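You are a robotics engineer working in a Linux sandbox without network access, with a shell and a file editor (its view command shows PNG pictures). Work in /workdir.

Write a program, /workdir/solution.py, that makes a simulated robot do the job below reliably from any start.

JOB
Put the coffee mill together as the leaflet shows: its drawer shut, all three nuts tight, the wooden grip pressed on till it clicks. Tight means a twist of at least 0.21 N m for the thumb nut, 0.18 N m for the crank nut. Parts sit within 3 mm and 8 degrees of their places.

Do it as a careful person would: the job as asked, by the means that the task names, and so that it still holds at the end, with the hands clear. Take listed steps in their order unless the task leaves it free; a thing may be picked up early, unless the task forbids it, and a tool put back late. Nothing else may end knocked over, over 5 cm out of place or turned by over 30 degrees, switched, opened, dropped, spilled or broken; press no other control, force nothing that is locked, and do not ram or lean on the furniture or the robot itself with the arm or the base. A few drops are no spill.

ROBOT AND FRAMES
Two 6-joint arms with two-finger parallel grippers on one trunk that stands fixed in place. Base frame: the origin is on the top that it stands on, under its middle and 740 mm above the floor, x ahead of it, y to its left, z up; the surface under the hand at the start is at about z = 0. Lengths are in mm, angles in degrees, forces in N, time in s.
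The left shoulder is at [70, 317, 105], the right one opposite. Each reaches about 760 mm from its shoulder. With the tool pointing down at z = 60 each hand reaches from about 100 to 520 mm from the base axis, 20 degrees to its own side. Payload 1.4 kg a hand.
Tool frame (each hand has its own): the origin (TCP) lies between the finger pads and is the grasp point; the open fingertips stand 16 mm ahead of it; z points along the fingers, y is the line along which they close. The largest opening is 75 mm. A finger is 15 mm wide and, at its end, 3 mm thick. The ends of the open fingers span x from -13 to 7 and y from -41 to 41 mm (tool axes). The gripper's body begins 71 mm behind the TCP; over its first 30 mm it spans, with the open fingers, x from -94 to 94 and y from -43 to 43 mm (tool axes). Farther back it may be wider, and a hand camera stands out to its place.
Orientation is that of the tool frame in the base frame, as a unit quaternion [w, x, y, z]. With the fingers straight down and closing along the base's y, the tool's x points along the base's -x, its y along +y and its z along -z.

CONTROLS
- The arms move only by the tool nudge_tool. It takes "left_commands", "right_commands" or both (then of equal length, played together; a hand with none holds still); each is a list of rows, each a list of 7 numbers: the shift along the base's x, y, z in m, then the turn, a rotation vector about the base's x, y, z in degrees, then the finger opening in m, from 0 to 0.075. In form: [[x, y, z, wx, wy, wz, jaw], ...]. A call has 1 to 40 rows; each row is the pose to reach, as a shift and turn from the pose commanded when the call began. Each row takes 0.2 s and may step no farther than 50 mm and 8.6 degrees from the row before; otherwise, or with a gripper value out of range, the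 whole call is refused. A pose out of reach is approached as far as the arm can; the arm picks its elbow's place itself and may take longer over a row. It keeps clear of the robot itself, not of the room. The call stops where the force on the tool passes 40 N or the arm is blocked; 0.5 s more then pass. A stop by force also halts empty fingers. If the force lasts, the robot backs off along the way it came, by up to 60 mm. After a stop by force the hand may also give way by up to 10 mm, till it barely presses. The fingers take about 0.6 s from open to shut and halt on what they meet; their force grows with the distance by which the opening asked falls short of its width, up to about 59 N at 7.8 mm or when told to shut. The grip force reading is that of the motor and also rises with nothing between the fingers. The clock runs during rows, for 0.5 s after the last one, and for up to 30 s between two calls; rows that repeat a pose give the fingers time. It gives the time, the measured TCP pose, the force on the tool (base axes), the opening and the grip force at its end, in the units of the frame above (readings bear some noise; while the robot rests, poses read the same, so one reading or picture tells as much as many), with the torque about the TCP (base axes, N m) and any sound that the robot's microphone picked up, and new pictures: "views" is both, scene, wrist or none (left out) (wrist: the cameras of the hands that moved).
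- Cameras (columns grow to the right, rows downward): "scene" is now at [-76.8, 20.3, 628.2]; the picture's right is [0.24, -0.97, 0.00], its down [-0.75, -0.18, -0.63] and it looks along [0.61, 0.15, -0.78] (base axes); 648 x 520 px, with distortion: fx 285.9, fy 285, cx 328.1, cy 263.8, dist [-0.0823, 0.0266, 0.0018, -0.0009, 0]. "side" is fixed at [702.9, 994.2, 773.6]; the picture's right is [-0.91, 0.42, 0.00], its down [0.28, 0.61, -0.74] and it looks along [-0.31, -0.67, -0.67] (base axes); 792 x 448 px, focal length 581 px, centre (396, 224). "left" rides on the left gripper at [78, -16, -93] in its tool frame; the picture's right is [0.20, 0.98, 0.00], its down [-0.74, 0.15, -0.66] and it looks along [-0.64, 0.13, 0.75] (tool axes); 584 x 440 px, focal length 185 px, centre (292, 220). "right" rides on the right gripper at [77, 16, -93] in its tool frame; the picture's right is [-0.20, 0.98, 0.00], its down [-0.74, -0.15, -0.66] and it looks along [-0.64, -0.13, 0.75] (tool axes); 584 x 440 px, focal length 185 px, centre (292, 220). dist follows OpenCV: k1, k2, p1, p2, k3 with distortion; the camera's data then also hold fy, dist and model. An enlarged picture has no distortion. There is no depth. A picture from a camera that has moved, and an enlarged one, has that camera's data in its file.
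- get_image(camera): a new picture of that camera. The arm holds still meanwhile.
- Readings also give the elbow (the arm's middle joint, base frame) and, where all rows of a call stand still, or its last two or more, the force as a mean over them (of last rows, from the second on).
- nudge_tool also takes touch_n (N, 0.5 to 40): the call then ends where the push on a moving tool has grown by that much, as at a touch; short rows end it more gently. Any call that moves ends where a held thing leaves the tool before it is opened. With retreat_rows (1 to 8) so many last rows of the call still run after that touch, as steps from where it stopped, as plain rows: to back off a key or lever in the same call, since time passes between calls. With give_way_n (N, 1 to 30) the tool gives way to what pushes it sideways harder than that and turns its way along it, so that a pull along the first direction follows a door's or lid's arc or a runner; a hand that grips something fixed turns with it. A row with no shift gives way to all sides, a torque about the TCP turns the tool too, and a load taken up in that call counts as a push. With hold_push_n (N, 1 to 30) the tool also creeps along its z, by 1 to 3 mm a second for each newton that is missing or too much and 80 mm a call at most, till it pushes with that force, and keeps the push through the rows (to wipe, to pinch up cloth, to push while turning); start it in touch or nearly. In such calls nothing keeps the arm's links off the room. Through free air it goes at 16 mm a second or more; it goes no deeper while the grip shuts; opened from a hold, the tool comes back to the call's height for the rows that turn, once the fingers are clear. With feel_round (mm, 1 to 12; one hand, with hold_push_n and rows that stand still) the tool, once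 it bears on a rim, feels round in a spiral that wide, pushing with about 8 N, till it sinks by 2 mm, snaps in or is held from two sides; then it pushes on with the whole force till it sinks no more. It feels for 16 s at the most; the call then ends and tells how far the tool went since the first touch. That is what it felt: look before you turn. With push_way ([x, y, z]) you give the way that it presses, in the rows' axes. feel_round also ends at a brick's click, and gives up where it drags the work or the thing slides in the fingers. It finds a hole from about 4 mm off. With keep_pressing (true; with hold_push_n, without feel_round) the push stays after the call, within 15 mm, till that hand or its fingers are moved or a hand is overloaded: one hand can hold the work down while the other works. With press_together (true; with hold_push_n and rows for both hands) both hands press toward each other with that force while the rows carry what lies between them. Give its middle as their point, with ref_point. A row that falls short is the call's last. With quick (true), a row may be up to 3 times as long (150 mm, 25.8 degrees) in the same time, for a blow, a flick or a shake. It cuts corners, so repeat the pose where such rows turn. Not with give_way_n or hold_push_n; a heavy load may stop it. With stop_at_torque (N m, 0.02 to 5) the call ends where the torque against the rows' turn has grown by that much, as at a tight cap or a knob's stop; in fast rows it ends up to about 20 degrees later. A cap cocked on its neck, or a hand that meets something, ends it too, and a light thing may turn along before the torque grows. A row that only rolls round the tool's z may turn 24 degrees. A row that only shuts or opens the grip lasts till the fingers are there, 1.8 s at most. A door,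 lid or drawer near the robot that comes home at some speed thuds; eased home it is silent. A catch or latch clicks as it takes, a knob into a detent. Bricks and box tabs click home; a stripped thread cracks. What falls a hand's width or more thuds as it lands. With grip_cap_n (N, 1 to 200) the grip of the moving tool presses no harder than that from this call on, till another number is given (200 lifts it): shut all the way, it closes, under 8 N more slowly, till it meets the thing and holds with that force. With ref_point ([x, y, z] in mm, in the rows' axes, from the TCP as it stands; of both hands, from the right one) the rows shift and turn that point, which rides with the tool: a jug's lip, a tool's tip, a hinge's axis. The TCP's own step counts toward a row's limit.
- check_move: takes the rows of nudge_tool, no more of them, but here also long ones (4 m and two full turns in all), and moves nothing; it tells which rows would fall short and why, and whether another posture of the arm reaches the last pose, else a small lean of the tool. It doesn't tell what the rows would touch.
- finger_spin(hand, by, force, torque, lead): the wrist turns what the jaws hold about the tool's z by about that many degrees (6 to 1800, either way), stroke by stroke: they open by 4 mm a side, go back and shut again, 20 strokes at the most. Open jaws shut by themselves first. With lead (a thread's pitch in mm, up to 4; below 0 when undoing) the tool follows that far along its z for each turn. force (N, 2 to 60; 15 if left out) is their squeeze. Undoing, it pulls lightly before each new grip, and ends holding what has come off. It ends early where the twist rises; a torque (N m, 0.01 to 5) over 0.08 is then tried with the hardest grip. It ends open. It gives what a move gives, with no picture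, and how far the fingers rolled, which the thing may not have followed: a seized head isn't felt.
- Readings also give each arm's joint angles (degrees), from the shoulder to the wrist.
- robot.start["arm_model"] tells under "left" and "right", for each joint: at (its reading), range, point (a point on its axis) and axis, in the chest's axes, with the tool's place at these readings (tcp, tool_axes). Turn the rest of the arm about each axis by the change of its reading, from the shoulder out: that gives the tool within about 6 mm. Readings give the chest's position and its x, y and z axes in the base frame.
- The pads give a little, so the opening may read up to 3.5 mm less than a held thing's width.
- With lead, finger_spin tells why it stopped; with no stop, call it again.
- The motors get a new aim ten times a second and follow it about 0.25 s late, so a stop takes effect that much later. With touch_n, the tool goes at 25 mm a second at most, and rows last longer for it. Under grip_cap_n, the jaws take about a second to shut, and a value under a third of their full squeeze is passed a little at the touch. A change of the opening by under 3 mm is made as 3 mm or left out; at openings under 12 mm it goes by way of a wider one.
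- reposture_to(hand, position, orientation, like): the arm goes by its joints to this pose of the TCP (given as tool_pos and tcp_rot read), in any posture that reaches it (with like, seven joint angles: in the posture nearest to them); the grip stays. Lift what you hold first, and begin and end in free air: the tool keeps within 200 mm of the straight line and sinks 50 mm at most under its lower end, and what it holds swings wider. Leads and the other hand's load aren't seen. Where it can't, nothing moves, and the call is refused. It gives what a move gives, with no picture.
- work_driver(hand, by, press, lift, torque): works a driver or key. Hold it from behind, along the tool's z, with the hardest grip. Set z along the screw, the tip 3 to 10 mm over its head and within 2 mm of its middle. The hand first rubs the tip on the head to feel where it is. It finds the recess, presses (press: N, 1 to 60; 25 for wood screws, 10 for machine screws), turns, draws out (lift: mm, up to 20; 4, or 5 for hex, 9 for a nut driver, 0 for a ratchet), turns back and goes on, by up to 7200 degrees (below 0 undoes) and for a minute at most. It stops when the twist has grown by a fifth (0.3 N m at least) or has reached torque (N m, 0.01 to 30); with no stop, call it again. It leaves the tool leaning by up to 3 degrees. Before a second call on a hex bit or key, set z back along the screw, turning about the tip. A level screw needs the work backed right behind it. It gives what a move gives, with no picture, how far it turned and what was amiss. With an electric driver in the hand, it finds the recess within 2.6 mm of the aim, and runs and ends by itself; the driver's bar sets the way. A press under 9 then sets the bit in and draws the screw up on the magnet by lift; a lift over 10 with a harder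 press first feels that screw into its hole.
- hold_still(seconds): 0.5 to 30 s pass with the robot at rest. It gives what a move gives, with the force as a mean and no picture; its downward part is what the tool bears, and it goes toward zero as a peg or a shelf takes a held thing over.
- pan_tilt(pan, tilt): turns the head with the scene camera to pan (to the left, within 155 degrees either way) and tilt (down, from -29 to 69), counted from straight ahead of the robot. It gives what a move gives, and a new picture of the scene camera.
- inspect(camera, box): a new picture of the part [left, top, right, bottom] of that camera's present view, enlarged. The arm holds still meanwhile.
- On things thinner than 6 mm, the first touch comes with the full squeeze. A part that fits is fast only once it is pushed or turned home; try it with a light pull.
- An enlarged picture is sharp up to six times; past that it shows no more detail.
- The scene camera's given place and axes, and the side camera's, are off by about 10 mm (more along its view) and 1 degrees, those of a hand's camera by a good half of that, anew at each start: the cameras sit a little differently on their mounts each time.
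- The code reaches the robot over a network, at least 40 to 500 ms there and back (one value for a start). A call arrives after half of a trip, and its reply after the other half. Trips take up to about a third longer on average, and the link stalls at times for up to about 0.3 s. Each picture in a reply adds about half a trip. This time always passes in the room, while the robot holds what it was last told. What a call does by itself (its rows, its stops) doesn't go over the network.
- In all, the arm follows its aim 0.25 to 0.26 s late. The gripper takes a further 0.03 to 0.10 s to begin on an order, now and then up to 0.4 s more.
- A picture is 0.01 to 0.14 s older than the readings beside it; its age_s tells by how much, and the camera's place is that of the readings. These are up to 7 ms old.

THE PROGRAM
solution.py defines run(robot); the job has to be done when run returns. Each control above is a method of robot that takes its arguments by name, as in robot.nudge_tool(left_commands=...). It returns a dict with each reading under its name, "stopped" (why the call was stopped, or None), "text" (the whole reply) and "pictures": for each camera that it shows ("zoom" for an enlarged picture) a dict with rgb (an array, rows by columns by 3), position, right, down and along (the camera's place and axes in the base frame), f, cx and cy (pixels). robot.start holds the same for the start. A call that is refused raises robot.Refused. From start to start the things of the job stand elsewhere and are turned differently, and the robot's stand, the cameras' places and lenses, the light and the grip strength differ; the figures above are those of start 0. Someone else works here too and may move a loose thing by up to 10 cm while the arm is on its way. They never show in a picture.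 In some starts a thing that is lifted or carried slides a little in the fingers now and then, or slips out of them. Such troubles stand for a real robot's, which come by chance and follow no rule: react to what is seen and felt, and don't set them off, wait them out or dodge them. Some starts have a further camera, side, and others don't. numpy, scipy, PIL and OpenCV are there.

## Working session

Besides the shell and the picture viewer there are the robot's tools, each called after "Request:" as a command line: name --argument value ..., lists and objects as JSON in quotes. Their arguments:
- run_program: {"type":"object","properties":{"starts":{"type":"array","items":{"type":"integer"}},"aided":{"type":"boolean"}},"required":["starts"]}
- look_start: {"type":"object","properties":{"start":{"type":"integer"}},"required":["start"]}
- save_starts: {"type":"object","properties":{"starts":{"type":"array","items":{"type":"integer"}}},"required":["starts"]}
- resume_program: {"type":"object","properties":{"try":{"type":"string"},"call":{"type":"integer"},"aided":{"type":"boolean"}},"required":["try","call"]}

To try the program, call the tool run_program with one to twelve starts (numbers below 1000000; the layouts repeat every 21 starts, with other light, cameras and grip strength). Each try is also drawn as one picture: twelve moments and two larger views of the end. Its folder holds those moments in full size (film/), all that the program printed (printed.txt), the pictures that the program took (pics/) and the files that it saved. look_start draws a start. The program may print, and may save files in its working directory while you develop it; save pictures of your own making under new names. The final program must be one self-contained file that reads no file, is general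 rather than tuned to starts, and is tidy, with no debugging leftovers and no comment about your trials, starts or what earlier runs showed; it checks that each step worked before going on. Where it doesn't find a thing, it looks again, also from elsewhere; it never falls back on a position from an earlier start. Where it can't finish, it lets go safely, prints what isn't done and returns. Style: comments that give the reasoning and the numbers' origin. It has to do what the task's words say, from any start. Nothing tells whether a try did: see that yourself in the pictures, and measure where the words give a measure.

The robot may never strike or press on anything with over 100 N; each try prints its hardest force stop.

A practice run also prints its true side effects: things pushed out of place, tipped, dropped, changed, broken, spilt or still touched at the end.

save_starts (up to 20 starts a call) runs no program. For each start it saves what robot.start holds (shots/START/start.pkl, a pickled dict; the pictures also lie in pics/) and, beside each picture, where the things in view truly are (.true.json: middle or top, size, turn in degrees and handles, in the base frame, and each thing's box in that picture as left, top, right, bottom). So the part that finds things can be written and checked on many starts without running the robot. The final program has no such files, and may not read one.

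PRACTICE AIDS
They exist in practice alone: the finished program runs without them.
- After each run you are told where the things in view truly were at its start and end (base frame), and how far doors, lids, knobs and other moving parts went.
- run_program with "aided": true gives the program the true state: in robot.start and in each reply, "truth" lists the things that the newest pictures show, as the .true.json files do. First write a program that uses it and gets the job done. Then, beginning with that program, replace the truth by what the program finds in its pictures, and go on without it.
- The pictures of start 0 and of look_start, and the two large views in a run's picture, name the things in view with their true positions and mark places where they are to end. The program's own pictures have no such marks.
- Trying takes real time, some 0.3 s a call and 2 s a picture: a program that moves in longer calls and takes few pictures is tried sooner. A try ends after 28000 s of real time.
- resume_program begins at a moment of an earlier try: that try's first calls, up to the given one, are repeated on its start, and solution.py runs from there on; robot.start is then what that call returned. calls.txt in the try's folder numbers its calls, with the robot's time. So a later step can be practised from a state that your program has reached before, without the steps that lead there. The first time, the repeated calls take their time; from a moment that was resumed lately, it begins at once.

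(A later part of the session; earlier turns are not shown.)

```bash
cd /workdir && cat src/m_mill.py
```

```text
# --------------------------------------------------------------------------------------
# Putting the mill together. Each step may be begun again after any trouble.
# --------------------------------------------------------------------------------------

class Thread:
    """A nut runs down freely for about `turns` turns. It is then tightened to `torque` N m."""

    def __init__(self, pitch, turns, torque):
        self.pitch, self.turns, self.torque = pitch, turns, torque


# Over 0.55 N m a thumb nut would turn the case. The crank nut takes up to 0.25 just to level the crank.
THREADS = {THUMB_NUT: Thread(1.25, 6.1, 0.28), CRANK_NUT: Thread(1.0, 6.4, 0.33)}


class Mill(Hands):
    def seated(self, kind, stud=None):
        """The part of this kind that is on the mill, or on that stud; else None."""
        return next((thing for thing in self.things if thing.kind is kind and thing.seat is not None
                     and (stud is None or thing.seat[0, 3] * stud > 0)), None)

    @property
    def crank(self):
        """The way that the crank points, in the case's frame."""
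        return yaw_of(self.the(CRANK).seat)

    def feel_in(self, arm, P):
        """Lower the held part to where it is let go; P is its pose when seated. The wrist is too soft
        to slide a part about, so it is dabbed down where the hole most likely is, and each miss rules
        out what lies around. Gives P as it was felt."""
        kind, fitting = arm.held.kind, FITTINGS[arm.held.kind]
        ticks = np.arange(-20, 21) * 0.35
        grid = np.stack(np.meshgrid(ticks, ticks, 0, indexing="ij"), -1)[:, :, 0]
        offsets, higher = grid @ rz(heading(arm.T[:3, 1]) - 90).T, 0.0

        def tool(P, height):
            return shifted(P, (height + higher - fitting.seat) * Z) @ inv(arm.hold)

        def height():
            return arm.held.T[2, 3] - P[2, 3] + fitting.seat - higher

        for gate in fitting.gates:
            # The pads leave less doubt across the fingers than along them.
            belief = (1 + ((grid / (4.5 if kind is SPINDLE else 3, 1.8, 1)) ** 2).sum(2)) ** -3
            floor = max(gate - 7, fitting.release)
            for dab, twist in enumerate(itertools.cycle(fitting.twists if gate == fitting.gates[-1] else (0,))):
                landed = offsets.reshape(-1, 3)[ndimage.gaussian_filter(belief, fitting.capture / 0.7).argmax()]
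                aim = shifted(P, landed) @ flat(0, 0, twist)
                if dab or gate == fitting.gates[0]:
                    # Coming from above, the joints have taken up their play before the last step.
                    arm.line(tool(aim, gate + 8), tool(aim, gate + 3), speed=40, rest=1)
                    self.settle(arm, tool(aim, gate + 3), max(0.5, fitting.capture / 2.5), 3)
                    landed = (arm.held.T - P)[:3, 3] * (1, 1, 0)
                if self.sink(arm, tool(aim, gate - 3)):
                    self.sink(arm, tool(aim, floor))
                self.check_grip(arm)
                if height() < floor + 2.2:
                    break
                if dab == 17:
                    raise Trouble(f"the {kind.name} doesn't go on")
                belief *= 1 - 0.85 * np.exp(-(((offsets - landed) ** 2).sum(2) / fitting.capture ** 2) ** 2)
                higher = min(higher + max(height() - gate, 0), 4)
                arm.line(tool(aim, gate + 5), speed=40)
            P = aim
        if floor > fitting.release:
            self.sink(arm, tool(P, fitting.release), 40)
        if height() > fitting.release + 3:
            raise Trouble(f"the {kind.name} sticks on its way")
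        return P

    def rise(self, arm, by):
        arm.trim()
        while by > 5 and slack(arm.side, shifted(arm.aimed, by * Z)) < -3:
            by -= 3
        arm.line(shifted(arm.aimed, max(by, 1) * Z), speed=70, rest=1)

    def put_on(self, kind, find_ways):
        """Fetch a part, put it on and open the fingers. Gives the way in which that was done."""
        way, fitting = self.fetch(kind, find_ways), FITTINGS[kind]
        arm = self.arms[way.side]
        self.travel(arm, shifted(self.bearings.case() @ way.goal, (fitting.hover - fitting.seat) * Z) @ inv(arm.hold))
        arm.trim()
        self.check_hold(arm)
        if not self.find_case(arm.side):
            self.find_case("scene")
        P = self.bearings.case() @ way.goal
        if kind is SPINDLE:
            self.sight_tilt(arm)
        top = self.sight_spindle(arm.side) if kind in (CRANK, CRANK_NUT) else None
        if top is not None:
            P = pose(top + (fitting.seat - SPINDLE_TOP) * Z, P[:3, :3])
        if kind is GRIP:
            self.sight_crank(arm.side)
            P = pose(apply(self.the(CRANK).T, (CRANK_THROW, 0, 10)), P[:3, :3])
        try:
            P = inv(self.bearings.case()) @ self.feel_in(arm, P)
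        except Trouble:
            self.rise(arm, fitting.hover - arm.held.T[2, 3])
            raise
        # A nut rests where its thread begins, and the grip where it begins to bind.
        self.let_go(arm, shifted(P, (fitting.release - fitting.seat) * Z) if kind in (*THREADS, GRIP) else pose(way.goal[:3, 3], P[:3, :3]))
        return way

    def fit(self, kind, find_ways=None):
        """Put on a part that needs no fastening, and see that it has got to its seat."""
        fitting = FITTINGS[kind]
        if not self.seated(kind):
            arm = self.arms[self.put_on(kind, find_ways or (lambda: self.fitting_ways(kind, self.bearings.case()))).side]
            self.rise(arm, fitting.hover - fitting.release)
            self.check_seat(self.seated(kind), arm)

    def check_seat(self, thing, arm):
        """See a part on its seat. Unseen it may just be hidden, unless it turns up on the table."""
        if self.sight_seated(thing, arm.side, (1, 1, 2), (1, 1, 2)):
            return
        self.park(arm)
        if self.sight_seated(thing, "scene", (1, 1, 2), (1, 1, 2)):
            return
        thing.unsure = True
        self.search("scene", (thing.kind,), toppled=True)
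        for other in [other for other in self.things if other.faint and other.loose]:
            self.confirm(other)
        thing.unsure = thing.kind not in self.missing()
        if thing.unsure:
            self.things.remove(thing)
            raise Trouble(f"the {thing.kind.name} has fallen off")

    def fit_crank(self):
        """Of the four ways in which it fits the spindle's square, one in which the nut can be tightened is liked best."""
        C, first = self.bearings.case(), yaw_of(self.the(SPINDLE).seat)
        worth = {crank: max((way.extra for way in self.crank_nut_ways(C, crank)), default=0) / 4 for crank in first + np.arange(0, 360, 90)}

        def find_ways():
            ways = []
            for crank, bonus in worth.items():
                for way in self.fitting_ways(CRANK, self.bearings.case(), [seat_of(CRANK, crank)]):
                    way.score += bonus
                    ways.append(way)
            return ranked(ways)

        self.fit(CRANK, find_ways)

    def set_crank(self, seat):
        grip = self.seated(GRIP)
        if grip:
            grip.seat = seat @ inv(self.the(CRANK).seat) @ grip.seat
        self.the(CRANK).seat = seat

    def sight_crank(self, name):
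        """It turns freely, and droops by some 4 degrees until its nut is tight."""
        for turn in (5, 20):
            fit = self.sight_seated(self.the(CRANK), name, 1.0, (2, 2, turn))
            if fit:
                self.set_crank(inv(self.bearings.case()) @ fit.T)
                return True
        return False

    def reach_crank(self, way):
        """Bring the open fingers around the crank's pin or grip. Gives the arm."""
        arm, point, self.under_way = self.arms[way.side], way.grasp.tool[:3, 3], way
        T = way.goal @ way.grasp.tool
        self.travel(arm, T @ pose((0, 0, -40)), max(way.grasp.opening, 34))
        self.sight_crank(arm.side)
        moved = apply(self.the(CRANK).T, point) - T[:3, 3]
        if norm(moved) > 15:
            raise Trouble("the crank has turned")
        self.come_in(arm, shifted(T, moved), shifted(T, moved) @ pose((0, 0, -25)))
        return arm

    def leave_crank(self, arm, opening):
        arm.grip(max(opening, 34))
        arm.line(arm.aimed @ pose((0, 0, -35)), speed=70, rest=1)
        arm.trim()

    def swing_crank(self, goals, before):
        """Turn the crank till it points the nearest of these ways."""
        for _ in range(8):
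            turns = sorted((wrap(goal - self.crank) for goal in goals), key=abs)
            if abs(turns[0]) < 4:
                return
            grasps = KNOB_GRASPS if self.seated(GRIP) else PIN_GRASPS
            way = next(filter(None, (self.swing_way(self.crank, turn, grasps, before) for turn in turns)), None)
            if way is None:
                break
            self.begin(way)
            arm = self.reach_crank(way)
            self.close_on(arm, way.grasp, CRANK.name, arm.aimed @ pose((0, 0, -35)))
            droop = (arm.aimed - way.goal @ way.grasp.tool)[2, 3] * Z
            try:
                arm.line(*(shifted(T, droop) for T in way.extra), speed=70, rest=1)
                self.set_crank(flat(0, 0, way.turn) @ self.the(CRANK).seat)
            finally:
                self.leave_crank(arm, way.grasp.opening)
            self.sight_crank(arm.side)
        raise Trouble("the crank can't be turned to where it is wanted")

    def screw(self, nut, way, helper=None):
        """Turn a nut clockwise, stroke by stroke, till it is tight. The open fingers are around it."""
        arm, thread, fitting = self.arms[way.side], THREADS[nut.kind], FITTINGS[nut.kind]
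        width, end = way.grasp.width, way.extra / 2
        P, angle, stalled = pose(nut.T[:3, 3], (self.bearings.case() @ way.goal)[:3, :3]), 0.0, False

        def arc(first, last, step):
            # The hand sinks with the thread, and bears down by up to 0.7 mm more so that the thread takes.
            turns = np.linspace(first, last, math.ceil(abs(last - first) / step) + 1)
            return [arm.command_for(P @ flat(0, 0, turn, (turn - end) / way.extra * (sinking + 0.7)) @ way.grasp.tool) for turn in turns]

        limit = nut.turned + 360 * (thread.turns + 3)
        while nut.turned < limit:
            sinking = min(thread.pitch * way.extra / 360, P[2, 3] - fitting.seat)
            back = [arm.aim] * 2 + arc(angle, end, 17)[1:] + arc(end, end, 1) * 3
            jaws = [width + 9] * (len(back) - 2) + [width - 9] * 2
            if nut.turned + way.extra < 360 * (thread.turns - 0.8):
                forth, tight = arc(end, -end, 15)[1:], False
                arm.play(back + forth, jaws + [width - 9] * len(forth), quick=True)
            else:
                # A stop comes 0.25 s late, in which the torque grows by 0.016 N m a degree; so these strokes are slow.
                arm.play(back, jaws, quick=True)
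                tight = bool(arm.play(arc(end, end - 36, 3)[1:] if stalled else arc(end, -end, 7)[1:], stop_at_torque=thread.torque)["stopped"])
            if abs(arm.gap - width + 1) > 3.5:
                raise Trouble(f"the fingers lost the {nut.kind.name}")
            angle = yaw_of(inv(P) @ arm.T @ inv(way.grasp.tool))
            nut.turned += end - angle
            self.stroked(nut, arm, helper, tight, angle)
            # It is tight when a fresh grip can't take it any farther either.
            if tight and stalled:
                return
            stalled = tight
            # Where the nut has drawn the hand, there its axis lies.
            P = shifted(P, 0.4 * (arm.T - arm.aimed)[:3, 3] * (1, 1, 0) - sinking * (end - angle) / way.extra * Z)
            nut.seat[2, 3] = P[2, 3]
            # The nut levels the crank, which lifts its pin; the other hand goes along.
            if helper and abs((helper.T - helper.aimed)[2, 3]) > 1.2:
                helper.play([shifted(helper.aim, (helper.T - helper.aimed)[2, 3] * Z)])
        raise Trouble(f"the {nut.kind.name} doesn't get tight")

    def stroked(self, *a):
        pass

    def fasten(self, kind, find_ways, stud=None):
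        """Put a nut on and tighten it."""
        def middle():
            return pose(self.seated(kind, stud).T[:3, 3], (self.bearings.case() @ way.goal)[:3, :3]) @ way.grasp.tool

        if self.seated(kind, stud):
            way = best(find_ways())
            if way is None or way.blockers:
                raise Trouble(f"no hand can turn the {kind.name}")
            arm, T = self.begin(way), middle()
            self.travel(arm, shifted(T, 22 * Z), way.grasp.opening)
            self.come_in(arm, T, shifted(T, 12 * Z))
        else:
            way = self.put_on(kind, find_ways)
        arm, nut, helper = self.arms[way.side], self.seated(kind, stud), None
        try:
            if way.helper:
                helper = self.reach_crank(way.helper)
                self.close_on(helper, way.helper.grasp, CRANK.name, helper.aimed @ pose((0, 0, -35)))
            self.under_way = way
            self.screw(nut, way, helper)
        finally:
            arm.trim()
            arm.grip(way.grasp.width + 10)
            arm.line(middle(), speed=200)
            self.rise(arm, 24)
            if helper and helper.jaw == 0:
                self.leave_crank(helper, 34)
        nut.seat[2, 3] = FITTINGS[kind].seat
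        self.check_seat(nut, arm)

    def fasten_thumb_nut(self, stud):
        self.fasten(THUMB_NUT, lambda: self.thumb_nut_ways(self.bearings.case(), stud), stud)

    def turn_crank_till(self, suits, before):
        """Swing the crank, unless it points a way that suits already."""
        if not suits(self.crank):
            nearest = sorted(self.crank + np.arange(-165, 181, 15), key=lambda crank: abs(crank - self.crank))
            # A way suits only with 15 degrees to spare, since the swing isn't exact.
            goals = list(itertools.islice((crank for crank in nearest if suits(crank) and suits(crank + 15 * np.sign(crank - self.crank))), 1))
            if goals:
                self.swing_crank([goals[0] + 7 * np.sign(goals[0] - self.crank)], before)

    def fasten_crank_nut(self):
        def find_ways(crank=None):
            return self.crank_nut_ways(self.bearings.case(), self.crank if crank is None else crank)

        self.sight_crank("scene")
        if not any(arm.held for arm in self.arms.values()):
            self.turn_crank_till(lambda crank: any(way.extra >= 60 for way in find_ways(crank)), CRANK_NUT)
        self.fasten(CRANK_NUT, find_ways)
        self.set_crank(seat_of(CRANK, self.crank))

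    def fit_grip(self):
        """The soft wrist can't press it on, so the jaws squeeze it down against the crank's underside."""
        self.sight_crank("scene")
        if not self.seated(GRIP):
            if not any(arm.held for arm in self.arms.values()):
                self.turn_crank_till(lambda crank: self.grip_ways(self.bearings.case(), crank), GRIP)
            arm = self.arms[self.put_on(GRIP, lambda: self.grip_ways(self.bearings.case(), self.crank)).side]
            self.rise(arm, 30)
        way = best(self.crank_grasp_ways(self.bearings.case(), self.crank, SQUEEZES, None))
        if way is None:
            raise Trouble("no hand can press the grip on")
        self.begin(way)
        arm = self.reach_crank(way)
        try:
            clicked = "click" in arm.play([arm.aim] * 5, 0)["text"]
            height = arm.gap
        finally:
            self.leave_crank(arm, 75)
        if not clicked and abs(height - way.grasp.width + 1) > 1.5:
            raise Trouble("the grip doesn't click home")
        self.the(GRIP).seat = seat_of(GRIP, self.crank)

    def insert_drawer(self):
        """Its back end is set on the plinth's ledge, which is level with the opening's floor, and pushed in."""
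        if self.seated(DRAWER):
            return
        way = self.fetch(DRAWER, lambda: self.drawer_ways(self.bearings.case()))
        arm = self.arms[way.side]

        def tool(aside, out, up):
            return self.bearings.case() @ DRAWER_SEAT @ pose((aside, -out, up)) @ inv(arm.hold)

        self.travel(arm, tool(0, 104, 30))
        arm.trim()
        self.check_hold(arm)
        if not self.find_case(arm.side):
            self.find_case("scene")
        # It may hang a little askew in the fingers, so the ledge is felt for.
        arm.line(tool(0, 104, 6), speed=40)
        self.sink(arm, tool(0, 104, -2))
        ledge = arm.held.T[2, 3] - DRAWER_SEAT[2, 3]
        # The opening leaves 2.8 mm on either side, and 4.6 above.
        for aside, up in ((0, 2), (2.5, 2), (-2.5, 2), (0, 4.5), (0, -0.5), (5, 2), (-5, 2)):
            up += ledge
            arm.line(tool(aside, 104, up + 2), tool(aside, 104, up), speed=40, rest=1)
            self.settle(arm, tool(aside, 104, up), 0.9, 2)
            for out in (90, 82, way.extra):
                T = tool(aside, out, up if out > 80 else max(up / 2, 0))
                arm.line(T, speed=35, rest=1)
                if abs((T - arm.T)[:3, 3] @ self.bearings.case()[:3, 1]) > 4.5:
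                    break
            else:
                self.check_grip(arm)
                # More than half out, it tips over the plinth's edge till its back end meets the opening's top.
                self.let_go(arm, turned(DRAWER_SEAT @ pose((0, -way.extra, 0)), 4.5 * (way.extra > 50) * X, vec(0, -79.7, 14)))
                arm.line(backed_off(arm.aimed, 35), speed=70, rest=1)
                arm.trim()
                return
            arm.line(tool(aside, 104, up + 1), speed=40)
        self.rise(arm, 30)
        raise Trouble("the drawer doesn't go in")

    def sight_drawer(self, *names):
        """Measure how far it stands out, with the first of these cameras that sees both it and the case."""
        drawer = self.the(DRAWER)
        for name in filter(self.find_case, names):
            for out in (4, 18):
                fit = self.sight_seated(drawer, name, (2, out, 1.2), (2, 0.3, 1.5))
                if fit:
                    drawer.seat = inv(self.bearings.case()) @ fit.T
                    return True
        return False

    @property
    def drawer_out(self):
        return (DRAWER_SEAT - self.the(DRAWER).seat)[1, 3]

    def shut_drawer(self):
        drawer = self.the(DRAWER)
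        way = best(self.shutting_ways(self.bearings.case(), self.drawer_out))
        if way is None:
            raise Trouble("no hand can shut the drawer")
        for _ in range(4):
            if way.blockers:
                self.clear(way)
                way.blockers = Judge(self).in_the_way(way.balls)[0]
        arm, grasp = self.begin(way), way.grasp
        # Shut fingers come down 5 mm before the knob.
        at_knob = pose((0, 0 if grasp.width else -5, 0)) @ grasp.tool
        self.travel(arm, backed_off(drawer.T @ at_knob, 35), grasp.opening)
        self.sight_drawer(arm.side, "scene")
        T, out = pose(apply(drawer.T, at_knob[:3, 3]), (self.bearings.case() @ at_knob)[:3, :3]), self.drawer_out
        self.come_in(arm, T, backed_off(T, 18))
        # It is lifted level first. 3 mm past its place takes up the joints' friction and doesn't yet move the case.
        level, near, home = (self.bearings.case() @ DRAWER_SEAT @ pose((0, -left, 1)) @ grasp.tool for left in (out, min(out, 6), -3))
        try:
            # A hard grip would wedge it in its opening, and push the case away.
            if grasp.width:
                self.close_on(arm, grasp, "drawer's knob", grip_cap_n=14)
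            arm.line(level, near, speed=40)
            arm.line(home, speed=15, rest=2)
            drawer.seat = DRAWER_SEAT
        finally:
            arm.grip(grasp.opening, grip_cap_n=200)
            arm.line(backed_off(shifted(arm.T, -3 * self.bearings.case()[:3, 1]), 35), speed=60, rest=1)
        # Unseen, it counts as shut only if it was nearly so before this push.
        if self.drawer_out > 1.8 if self.sight_drawer(arm.side, "scene") else out > 5:
            raise Trouble("the drawer isn't home")

    def check_drawer(self):
        self.park()
        if self.sight_drawer("scene") and self.drawer_out > 2.2:
            self.shut_drawer()

    def point_crank(self):
        """The leaflet shows it over the right-hand thumb nut."""
        self.sight_crank("scene")
        self.swing_crank([0], None)

    def recover(self):
        """After a trouble: take fresh readings, and give up for lost what has left the fingers."""
        for arm in self.arms.values():
            arm.trim()
            arm.play([arm.aim])
            if arm.held and arm.gap < arm.grasp.width - 4.5:
                self.things.remove(arm.held)
                arm.held = None

    def insist(self, step, *arguments):
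        """Try a step up to six times. A way that went wrong is liked less after that."""
        troubles = bars = 0
        while True:
            self.under_way = None
            try:
                if troubles:
                    self.recover()
                if step != self.survey:
                    self.check_things()
                while True:
                    try:
                        return step(*arguments)
                    except Barred as bar:
                        self.troubled(bar)
                        bars += 1
                        if bars > 60:
                            raise
            except Exception as trouble:        # a fit or a plan may also fail numerically, and work from the next picture
                print(f"Trouble: {trouble}")
                self.troubled(trouble)
                troubles += 1
                if troubles == 6:
                    raise
                if self.under_way:
                    self.shunned.append((self.under_way.side, self.under_way.tool, math.inf if self.under_way.tight and "meet" in str(trouble) else 6))

    def troubled(self, trouble):
        pass

    def steps(self):
        # A slide isn't exact, so its goal has to suit with something to spare.
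        def roomy(C):
            return self.suits_mill(C, 70)

        def suits_both(C):
            return self.suits_drawer(C) and roomy(C)

        return [("find the parts", self.survey),
                ("make way for the drawer", self.place_case, suits_both, self.suits_drawer),
                ("put the drawer in", self.insert_drawer),
                ("shut the drawer", self.shut_drawer),
                ("bring the case within reach", self.place_case, roomy, self.suits_mill),
                *((f"put the {kind.name} on", self.fit, kind) for kind in (BURR, SPINDLE, WASHER, CONE, SLEEVE, HOPPER)),
                ("tighten the first thumb nut", self.fasten_thumb_nut, -STUD_OUT),
                ("tighten the second thumb nut", self.fasten_thumb_nut, STUD_OUT),
                *((f"put the {kind.name} on", self.fit, kind) for kind in (COVER, GRIND_RING, LOCK_RING)),
                ("put the crank arm on", self.fit_crank),
                ("tighten the crank nut", self.fasten_crank_nut),
                ("press the wooden grip on", self.fit_grip),
                ("see that the drawer is still shut", self.check_drawer),
                ("point the crank as the leaflet shows", self.point_crank)]

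    def stand_clear(self):
        """Put down whatever is held, and draw both hands back."""
        for arm in self.arms.values():
            try:
                self.recover()
                if arm.held:
                    self.put_away(arm)
                self.park(arm)
            except Exception as trouble:
                print(f"The {arm.side} hand couldn't be cleared: {trouble}")


def run(robot):
    mill = Mill(robot)
    steps = mill.steps()
    try:
        while steps:
            mill.insist(*steps[0][1:])
            print("Done:", steps.pop(0)[0])
    except Exception:
        print("Not done:", "; ".join(step[0] for step in steps))
    mill.stand_clear()
```

```bash
cd /workdir && cat src/k_plan.py
```

```text
# --------------------------------------------------------------------------------------
# Planning: which arm, which grasp, from which side; and what has to make way first.
# --------------------------------------------------------------------------------------

class Way:
    """One way to do something. `goal` is the pose of the thing to which the grasp applies;
    `balls` is the room that the arm needs, and `blockers` are the loose things in it. The tool's
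    pose at the work is `tool`; the `tight` poses lie so near the robot that they may be barred."""

    def __init__(self, side, grasp, goal, score, balls, blockers, tool=None, tight=()):
        self.side, self.grasp, self.goal, self.tool, self.tight = side, grasp, goal, tool, list(tight)
        self.score, self.balls, self.blockers = score, balls, blockers
        self.extra = self.helper = self.turn = None


def ranked(ways):
    return sorted(filter(None, ways), key=lambda way: -way.score)


def best(ways):
    return next(iter(ranked(ways)), None)


class Judge:
    """Rates runs of tool poses. Fixed things rule a run out; loose ones only cost, since they can be moved.
    `mill` stands for the case and its parts, when the question is about another place or stage."""

    def __init__(self, bench, skip=(), mill=None):
        things = [thing for thing in bench.things if thing not in skip and not thing.holder]
        fixed = [thing.blocks() for thing in things if not thing.loose and (mill is None or thing.seat is None and thing.kind is not CASE)]
        self.rooms = {side: Room(side, bench.bearings.mount(side)[:3, 3], fixed + (mill or []), None, bench.surroundings()) for side in SIDES}
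        loose = [(thing, block) for thing in things if thing.loose for block in thing.blocks()]
        self.shunned = bench.shunned
        self.owners, self.blocks = [thing for thing, _ in loose], np.reshape([block for _, block in loose], (-1, 9))

    def in_the_way(self, balls):
        """The loose things within 5 mm of these balls, and the clearance of the rest."""
        near = np.nonzero(blocks_near(self.blocks, balls))[0]
        gaps = gaps_to(self.blocks[near], balls).min(0)
        return list(dict.fromkeys(self.owners[k] for k in near[gaps < 5])), gaps[gaps >= 5].min(initial=99)

    def rate(self, side, grasp, goal, poses, gap=None, load=None):
        """The way through these poses, or None. A load counts at the first of them."""
        joints = []
        for T in poses:
            q = solve_arm(side, T)
            if q is None or (q < JOINT_LOW + 1).any() or (q > JOINT_HIGH - 1).any():
                return None
            joints.append(q)
        cost = grasp.cost + sum(cost for name, P, cost in self.shunned if name == side and any(
            norm(P[:3, 3] - T[:3, 3]) < 25 and apart(P, T)[1] < 12 for T in poses))
        if cost == math.inf:
            return None
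        room, swept, clear = self.rooms[side], [], 12.0
        for q in joints:
            swept.append(room.balls(q, grasp.opening if gap is None else gap, None if swept else load))
            gaps = room.gaps(q, swept[-1])
            # The fingers have to come close; only the rest of the arm earns by its clearance.
            clear = min(clear, gaps[:FINGERS.start].min(), gaps[FINGERS.stop:].min())
            if clear < 2 or gaps[FINGERS].min() < -0.5:
                return None
        crowding = [room.crowding(balls) for balls in swept]
        swept, joints = np.vstack(swept), np.array(joints)
        blockers, rest = self.in_the_way(swept)
        spare = min((joints - JOINT_LOW).min(), (JOINT_HIGH - joints).min(), 20)
        score = min(clear, rest) + 0.4 * spare - 0.03 * np.abs(joints[0, 4:]).sum() - cost - 0.15 * max(crowding) - 20 * len(blockers)
        return Way(side, grasp, goal, score, swept, blockers, poses[0], itertools.compress(poses, crowding))

    def picks(self, kind, T, side, grasp):
        """The ways to take a thing at T with this arm and grasp, best first."""
        if norm(T[:2, 3] - ARM_FOOT[side][:2]) > 860:
            return []
        ways = []
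        for turn in likes(kind, T):
            tool = T @ turn @ grasp.tool
            poses = [tool, backed_off(tool, 40)] + [shifted(tool, 40 * Z)] * (kind is SPINDLE)
            ways.append(self.rate(side, grasp, T @ turn, poses))
        return ranked(ways)


def longest_arc(ways):
    """The longest unbroken run among ways that go once round, 10 degrees apart; 120 degrees are enough."""
    runs = [list(itertools.takewhile(bool, (ways + ways)[k:k + 13])) for k in range(len(ways))]
    return max(runs, key=lambda run: (len(run), sum(way.score for way in run)))


class Planner(Survey):
    def fitting_ways(self, kind, C, seats=None, crank=0.0):
        """For each arm and grasp, the best way to put a part on."""
        fitting, judge = FITTINGS[kind], Judge(self, mill=mill_blocks(C, kind, crank))
        seats = seats or [seat_of(kind, crank) @ turn for turn in likes(kind)]
        heights = [fitting.hover - fitting.seat, fitting.gates[-1] - fitting.seat, fitting.release - fitting.seat]
        return ranked(best(judge.rate(side, grasp, seat, [shifted(C @ seat @ grasp.tool, h * Z) for h in heights], grasp.width + 10) for seat in seats)
                      for side in SIDES for grasp in GRASPS[kind])

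    def facings(self, kind, C, side, grasp, judge, stud=0.0):
        """The ways to hold a nut, from all sides in the order in which it is turned."""
        fitting = FITTINGS[kind]
        seats = [seat_of(kind, stud=stud) @ flat(0, 0, -turn) for turn in range(0, 360, 10)]
        return [judge.rate(side, grasp, seat, [shifted(C @ seat @ grasp.tool, h * Z) for h in (0, fitting.release - fitting.seat + 4)], grasp.width + 10)
                for seat in seats]

    def stroke_way(self, kind, C, judge, arc):
        """The way to put a nut on in the middle of an arc and to turn it through that; `extra` is its span."""
        if len(arc) < 5:
            return None
        span, grasp, fitting = 10 * (len(arc) - 1), arc[0].grasp, FITTINGS[kind]
        goal = arc[0].goal @ flat(0, 0, -span / 2)
        way = judge.rate(arc[0].side, grasp, goal, [shifted(C @ goal @ grasp.tool, (fitting.hover - fitting.seat) * Z)], grasp.width + 10)
        if way:
            way.extra, way.score = span, np.mean([each.score for each in arc]) + span / 6
            way.tool, way.tight = arc[len(arc) // 2].tool, way.tight + arc[0].tight + arc[-1].tight
            way.balls = np.vstack([way.balls] + [each.balls for each in arc[::2]])
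            way.blockers = judge.in_the_way(way.balls)[0]
        return way

    def thumb_nut_ways(self, C, stud):
        judge = Judge(self, mill=mill_blocks(C, THUMB_NUT))
        return ranked(self.stroke_way(THUMB_NUT, C, judge, longest_arc(self.facings(THUMB_NUT, C, side, grasp, judge, stud)))
                      for side in SIDES for grasp in GRASPS[THUMB_NUT])

    def crank_grasp_ways(self, C, crank, grasps, before):
        """Ways to come at the crank's pin or grip along the fingers."""
        judge, P = Judge(self, mill=mill_blocks(C, before, crank)), C @ seat_of(CRANK, crank)
        return ranked(judge.rate(side, grasp, P, [P @ grasp.tool, P @ grasp.tool @ pose((0, 0, -40))], max(grasp.opening, 34))
                      for side in SIDES for grasp in grasps)

    def crank_nut_ways(self, C, crank):
        """The spindle would turn along, so the other hand has to hold the crank's pin: that is each way's `helper`."""
        judge, helpers, ways = Judge(self, mill=mill_blocks(C, CRANK_NUT, crank)), self.crank_grasp_ways(C, crank, PIN_GRASPS, CRANK_NUT), []
        for side, grasp in itertools.product(SIDES, GRASPS[CRANK_NUT][4:]):
            around, found = self.facings(CRANK_NUT, C, side, grasp, judge), []
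            for helper in [helper for helper in helpers if helper.side != side][:12:2] if any(around) else ():
                arc = longest_arc([way if way and least_gap(way.balls[::3], helper.balls[::2]) > 22 else None for way in around])
                way = self.stroke_way(CRANK_NUT, C, judge, arc)
                if way:
                    way.helper, way.score = helper, way.score + helper.score / 2
                    found.append(way)
            ways.append(best(found))
        return ranked(ways)

    def grip_ways(self, C, crank):
        """The ways to put the grip on its pin; none unless it can be squeezed home there as well."""
        return self.crank_grasp_ways(C, crank, SQUEEZES, None) and self.fitting_ways(GRIP, C, crank=crank)

    def drawer_ways(self, C):
        """The drawer is set on the plinth and pushed in till `extra` mm are left and the fingers near the case."""
        judge, ways = Judge(self, [self.the(DRAWER)], mill_blocks(C, DRAWER)), []
        for side, grasp in itertools.product(SIDES, GRASPS[DRAWER]):
            load = balls_of(DRAWER)
            load[:, :3] = apply(inv(grasp.tool), load[:, :3])
            for left in (34, 48, 60, 72):
                start, end = (C @ DRAWER_SEAT @ pose((0, -out, 0)) @ grasp.tool for out in (104, left))
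                way = judge.rate(side, grasp, DRAWER_SEAT, [shifted(start, 4 * Z), shifted(start, 30 * Z), end, backed_off(end, 35)], grasp.width + 10, load)
                if way:
                    way.extra, way.score = left, way.score - left / 12
                    ways.append(way)
                    break
        return ranked(ways)

    def shutting_ways(self, C, left):
        built = self.the(BURR).seat is not None
        judge = Judge(self, [self.the(DRAWER)], None if built else mill_blocks(C, DRAWER))
        ends = [C @ DRAWER_SEAT @ pose((0, -out, 0)) for out in (left + 6, 0)]
        return ranked(judge.rate(side, grasp, DRAWER_SEAT, [T for end in ends for T in (end @ grasp.tool, backed_off(end @ grasp.tool, 35))])
                      for side in SIDES for grasp in DRAWER_SHUTS)

    def suits_drawer(self, C):
        return bool(self.shutting_ways(C, 72) and self.drawer_ways(C))

    def suits_mill(self, C, span=50):
        """Whether every later step could be done with the case at C, and the nuts turned by `span` degrees a stroke."""
        spindle = self.the(SPINDLE)
        judge = Judge(self, [spindle])
        cranks = sorted(range(0, 360, 45), key=lambda crank: apply(C @ seat_of(GRIP, crank), (0, 0, 0))[0])
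        return (all(any(way.extra >= span for way in self.thumb_nut_ways(C, stud)) for stud in (-STUD_OUT, STUD_OUT))
                and any(judge.picks(SPINDLE, spindle.T, way.side, way.grasp) for way in self.fitting_ways(SPINDLE, C))
                and all(self.fitting_ways(kind, C) for kind in (BURR, WASHER, HOPPER, LOCK_RING))
                and any(way.extra >= span for crank in cranks for way in self.crank_nut_ways(C, crank))
                and any(self.grip_ways(C, crank) for crank in cranks))

    def case_move(self, suits):
        """The least troublesome slide of the case to a place that suits, or None."""
        C, judge = self.bearings.case(), Judge(self, mill=[])
        # Its outline with the drawer's knob, as balls that stand 12 mm out for the slide's wandering.
        rim = np.array([(x, y, 22) for x in np.linspace(-68, 68, 8) for y in np.linspace(-75, 54, 8) if abs(x) > 60 or not -70 < y < 50])
        fixed = np.vstack([judge.rooms["left"].solids, judge.rooms["left"].column, *self.surroundings()])
        options = []
        for dx, dy, turn in itertools.product(range(-210, 211, 35), range(-210, 211, 35), range(-100, 101, 25)):
            goal = flat(C[0, 3] + dx, C[1, 3] + dy, yaw_of(C) + turn)
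            near, far = sorted(norm(goal[:2, 3] - foot[:2]) for foot in ARM_FOOT.values())
            if 230 < near < 440 and far < 740 and (dx or dy or turn):
                steps = [between(C, goal, share) for share in np.linspace(0, 1, 2 + int(math.hypot(dx, dy) / 30 + abs(turn) / 15))]
                balls = np.c_[np.vstack([apply(T, rim) for T in steps[1:]]), np.full(len(rim) * (len(steps) - 1), 22.0)]
                if gaps_to(fixed, balls).min() > 0 and self.on_table(balls[:, :3]).min() > 30:
                    # A stud behind the hopper is hard to get at, so they should stand side by side as the arm sees them.
                    askew = abs(unit(min((goal[:3, 3] - foot for foot in ARM_FOOT.values()), key=norm)) @ goal[:3, 0])
                    cost = math.hypot(dx, dy) / 12 + abs(turn) / 8 + abs(near - 340) / 8 + 12 * askew + 8 * len(judge.in_the_way(balls)[0])
                    options.append((cost, steps, balls))
        refused = []
        for _, steps, balls in sorted(options, key=lambda option: option[0]):
            goal = steps[-1]
            if any(distance < 40 and angle < 20 for distance, angle in (apart(goal, T) for T in refused)):
                continue
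            way = best(judge.rate(side, grasp, goal, [T @ grasp.tool for T in steps] + [shifted(T @ grasp.tool, 35 * Z) for T in (C, goal)])
                       for side in SIDES for grasp in CASE_GRASPS)
            if way and suits(goal):
                way.balls = np.vstack([way.balls, balls])
                way.blockers = judge.in_the_way(way.balls)[0]
                return way
            refused += [goal] * bool(way)
            if len(refused) > 30:
                break
        return None

    def spots(self, thing, keep_out, sides):
        """Free places on the table, the handiest for these arms first."""
        radius = thing.kind.radius if tilt_of(thing.kind.stances[0]) < 20 else thing.kind.height / 2 + 4
        cells = np.array([(x, y, 10, radius) for x in range(-60, 700, 25) for y in range(-800, 801, 25)], float)
        cells = cells[self.on_table(cells) > radius + 35]
        blocks = [other.blocks() for other in self.things if other is not thing and not other.holder]
        blocks += [placed_blocks(POLE, np.eye(4)), *self.surroundings()] + [placed_blocks(FOOT, flat(*foot[:2])) for foot in ARM_FOOT.values()]
        free = gaps_to(np.vstack(blocks), cells).min(1)
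        if keep_out is not None:
            low = keep_out[keep_out[:, 2] - keep_out[:, 3] < thing.kind.height + 15]
            gaps = np.linalg.norm(cells[:, None, :2] - low[:, :2], axis=2) - low[:, 3]
            free = np.minimum(free, gaps.min(1, initial=999) - radius + 8)
        reaches = np.array([np.linalg.norm(cells[:, :2] - ARM_FOOT[side][:2], axis=1) for side in sides])
        cost = (np.maximum(np.abs(reaches - 370) - 70, 0).sum(0) + 0.15 * np.linalg.norm(cells[:, :2] - thing.middle[:2], axis=1) - 2 * np.minimum(free, 60)
                + 2 * np.maximum(170 - np.linalg.norm(cells[:, :2] - self.the(CASE).middle[:2], axis=1), 0))
        taken = []
        for k in np.argsort(cost):
            if free[k] > 20 and reaches.max(0)[k] < 660 and all(norm(cells[k, :2] - before) > 45 for before in taken):
                taken.append(cells[k, :2])
                yield cells[k, :2]

    def put_aside_way(self, thing, holds, wanted=(), keep_out=None):
        """How to put a thing down so that one of the wanted ways can take it from there. `holds` are the
        ways in which it can be picked up now. Gives the hold and the put, or None."""
        kind, judge, found = thing.kind, Judge(self, [thing]), []
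        stance = kind.stances[0]
        stance = pose(-apply(stance, kind.middle) * (1, 1, 0)) @ stance
        for sides in dict.fromkeys(frozenset([hold.side] + [way.side for way in wanted[:1]]) for hold in holds):
            feasible = 0
            for spot in itertools.islice(self.spots(thing, keep_out, sides), 30):
                onward, count = {}, len(found)
                for hold, yaw in itertools.product([hold for hold in holds if hold.side in sides], ROUND):
                    T = flat(*spot, yaw) @ stance
                    put = judge.rate(hold.side, hold.grasp, T, [T @ hold.grasp.tool, backed_off(T @ hold.grasp.tool, 40)])
                    if put and not put.blockers:
                        key = yaw % (kind.period or 1) if tilt_of(stance) < 20 else yaw
                        if key not in onward:
                            onward[key] = max((pick.score + way.score for way in wanted for pick in judge.picks(kind, T, way.side, way.grasp)[:1]
                                               if not pick.blockers), default=None if wanted else 0)
                        if onward[key] is not None:
                            found.append((hold.score + put.score + onward[key] - feasible, hold, put))
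                feasible += len(found) > count
                if feasible == 4:
                    break
        return max(found, key=lambda option: option[0])[1:] if found else None

    def rake_way(self, thing):
        """With the hand rolled over, the camera no longer limits the lean and the arm reaches some 40 mm
        farther. A corner of the shut fingers then drops into a hole and draws the thing in by `extra`."""
        judge, ways = Judge(self, [thing]), []
        for side, (hole, radius), roll, lean in itertools.product(SIDES, HOOKS.get(thing.kind, ()), (-65, 65, -80, 80), range(40, 72, 3)):
            hole = apply(thing.T, hole)
            if norm(hole - ARM_FOOT[side]) < 600:
                continue
            outward = unit((hole - ARM_FOOT[side]) * (1, 1, 0))
            R = tool_rot(heading(outward), lean) @ rz(roll)
            corner = min(TIP_CORNERS @ R.T, key=lambda point: point[2])
            tool = pose(hole + max(9 - radius, -radius / 3) * outward - 0.4 * radius * Z - corner, R)
            lane = np.array([(*(thing.middle - share * outward)[:2], 10, thing.kind.radius) for share in (15, 30)])
            way = judge.rate(side, Grasp(0, inv(thing.T) @ tool, lean / 2, 0), thing.T, [tool, backed_off(tool, 30), shifted(tool, -35 * outward)])
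            if way:
                way.extra, way.balls = -35 * outward, np.vstack([way.balls, lane])
                way.blockers = judge.in_the_way(way.balls)[0]
                ways.append(way)
        return best(ways)

    def push_way(self, thing):
        """A thing that lies too near the robot or the leaflet to be gripped is pushed out by `extra`.
        The shut fingertips meet it at its foot, so that it doesn't tip; the hand may stand any way."""
        judge, own, ways = Judge(self, [thing]), thing.blocks(), []
        fixed, hand = np.vstack([judge.rooms["left"].solids, judge.rooms["left"].column]), hand_balls(0, vec(78, 0, -93))
        for direction in map(along, range(0, 360, 20)):
            lane = np.array([(*(thing.middle + share * direction)[:2], 14, 0) for share in range(-100, 46)])
            rooms, start = gaps_to(fixed, lane[100:]).min(1), lane[:100][gaps_to(own, lane[:100] * (1, 1, 0.3, 1)).min(1) > 9][-1]
            if rooms[-1] < rooms[0] + 6 or rooms.min() < rooms[0] - 2 or self.on_table(lane[-1]) < 40:
                continue
            for facing, lean, roll in itertools.product(range(0, 360, 30), (10, 30, 50, 65), (0, 90, 180, 270)):
                R = tool_rot(facing, lean) @ rz(roll)
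                tool = pose(vec(*start[:2], 3) - R @ FINGER_TIP * (1, 1, 0) - (TIP_CORNERS @ R[2]).min() * Z, R)
                balls = np.vstack([np.c_[apply(T, hand[:, :3]), hand[:, 3]] for T in (tool, shifted(tool, 8 * Z), backed_off(tool, 20))])
                gaps, touching = (gaps_to(own, placed).min(1) for placed in (balls, balls[:len(hand)] + (*7 * direction, 0)))
                if gaps.min() < 2 or (balls[:len(hand)][touching < 0, 2] > 12).any():
                    continue
                for side in SIDES:
                    way = judge.rate(side, Grasp(0, inv(thing.T) @ tool, 0, 0), thing.T,
                                     [tool, backed_off(tool, 30), shifted(tool, 45 * direction), backed_off(shifted(tool, 45 * direction), 30)])
                    if way:
                        way.extra, way.balls = 45 * direction, np.vstack([way.balls, lane[115::15] + (0, 0, 0, thing.kind.radius)])
                        way.blockers = judge.in_the_way(way.balls)[0]
                        way.score += (rooms[-1] - rooms[0]) / 3
                        ways.append(way)
        return best(ways)

    def swing_way(self, crank, turn, grasps, before):
        """The hold that takes the crank farthest through a turn; `extra` is the tool's poses on the way."""
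        C, ways = self.bearings.case(), []
        marks = np.linspace(0, turn, math.ceil(abs(turn) / 12) + 1)[1:]
        judges = [Judge(self, mill=mill_blocks(C, before, crank + mark)) for mark in marks]
        for start, share in itertools.product(self.crank_grasp_ways(C, crank, grasps, before)[:40], (0, 0.7)):
            way = Way(start.side, start.grasp, start.goal, start.score, start.balls, [], start.tool, start.tight)
            way.extra = []
            for mark, judge in zip(marks, judges):
                # The pin turns between the pads, so the hand needn't turn all the way with the crank.
                P = C @ seat_of(CRANK, crank + mark)
                tool = turned(P @ start.grasp.tool, (share - 1) * mark * Z, apply(P, (CRANK_THROW, 0, 0)))
                step = judge.rate(start.side, start.grasp, P, [tool, tool @ pose((0, 0, -30))], 40)
                if not step or step.blockers:
                    break
                way.extra.append(tool)
                way.tight += step.tight[:1]
                way.score, way.balls, way.turn = way.score + 10, np.vstack([way.balls, step.balls]), mark
            ways += [way] * bool(way.extra)
        return best(ways)
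```

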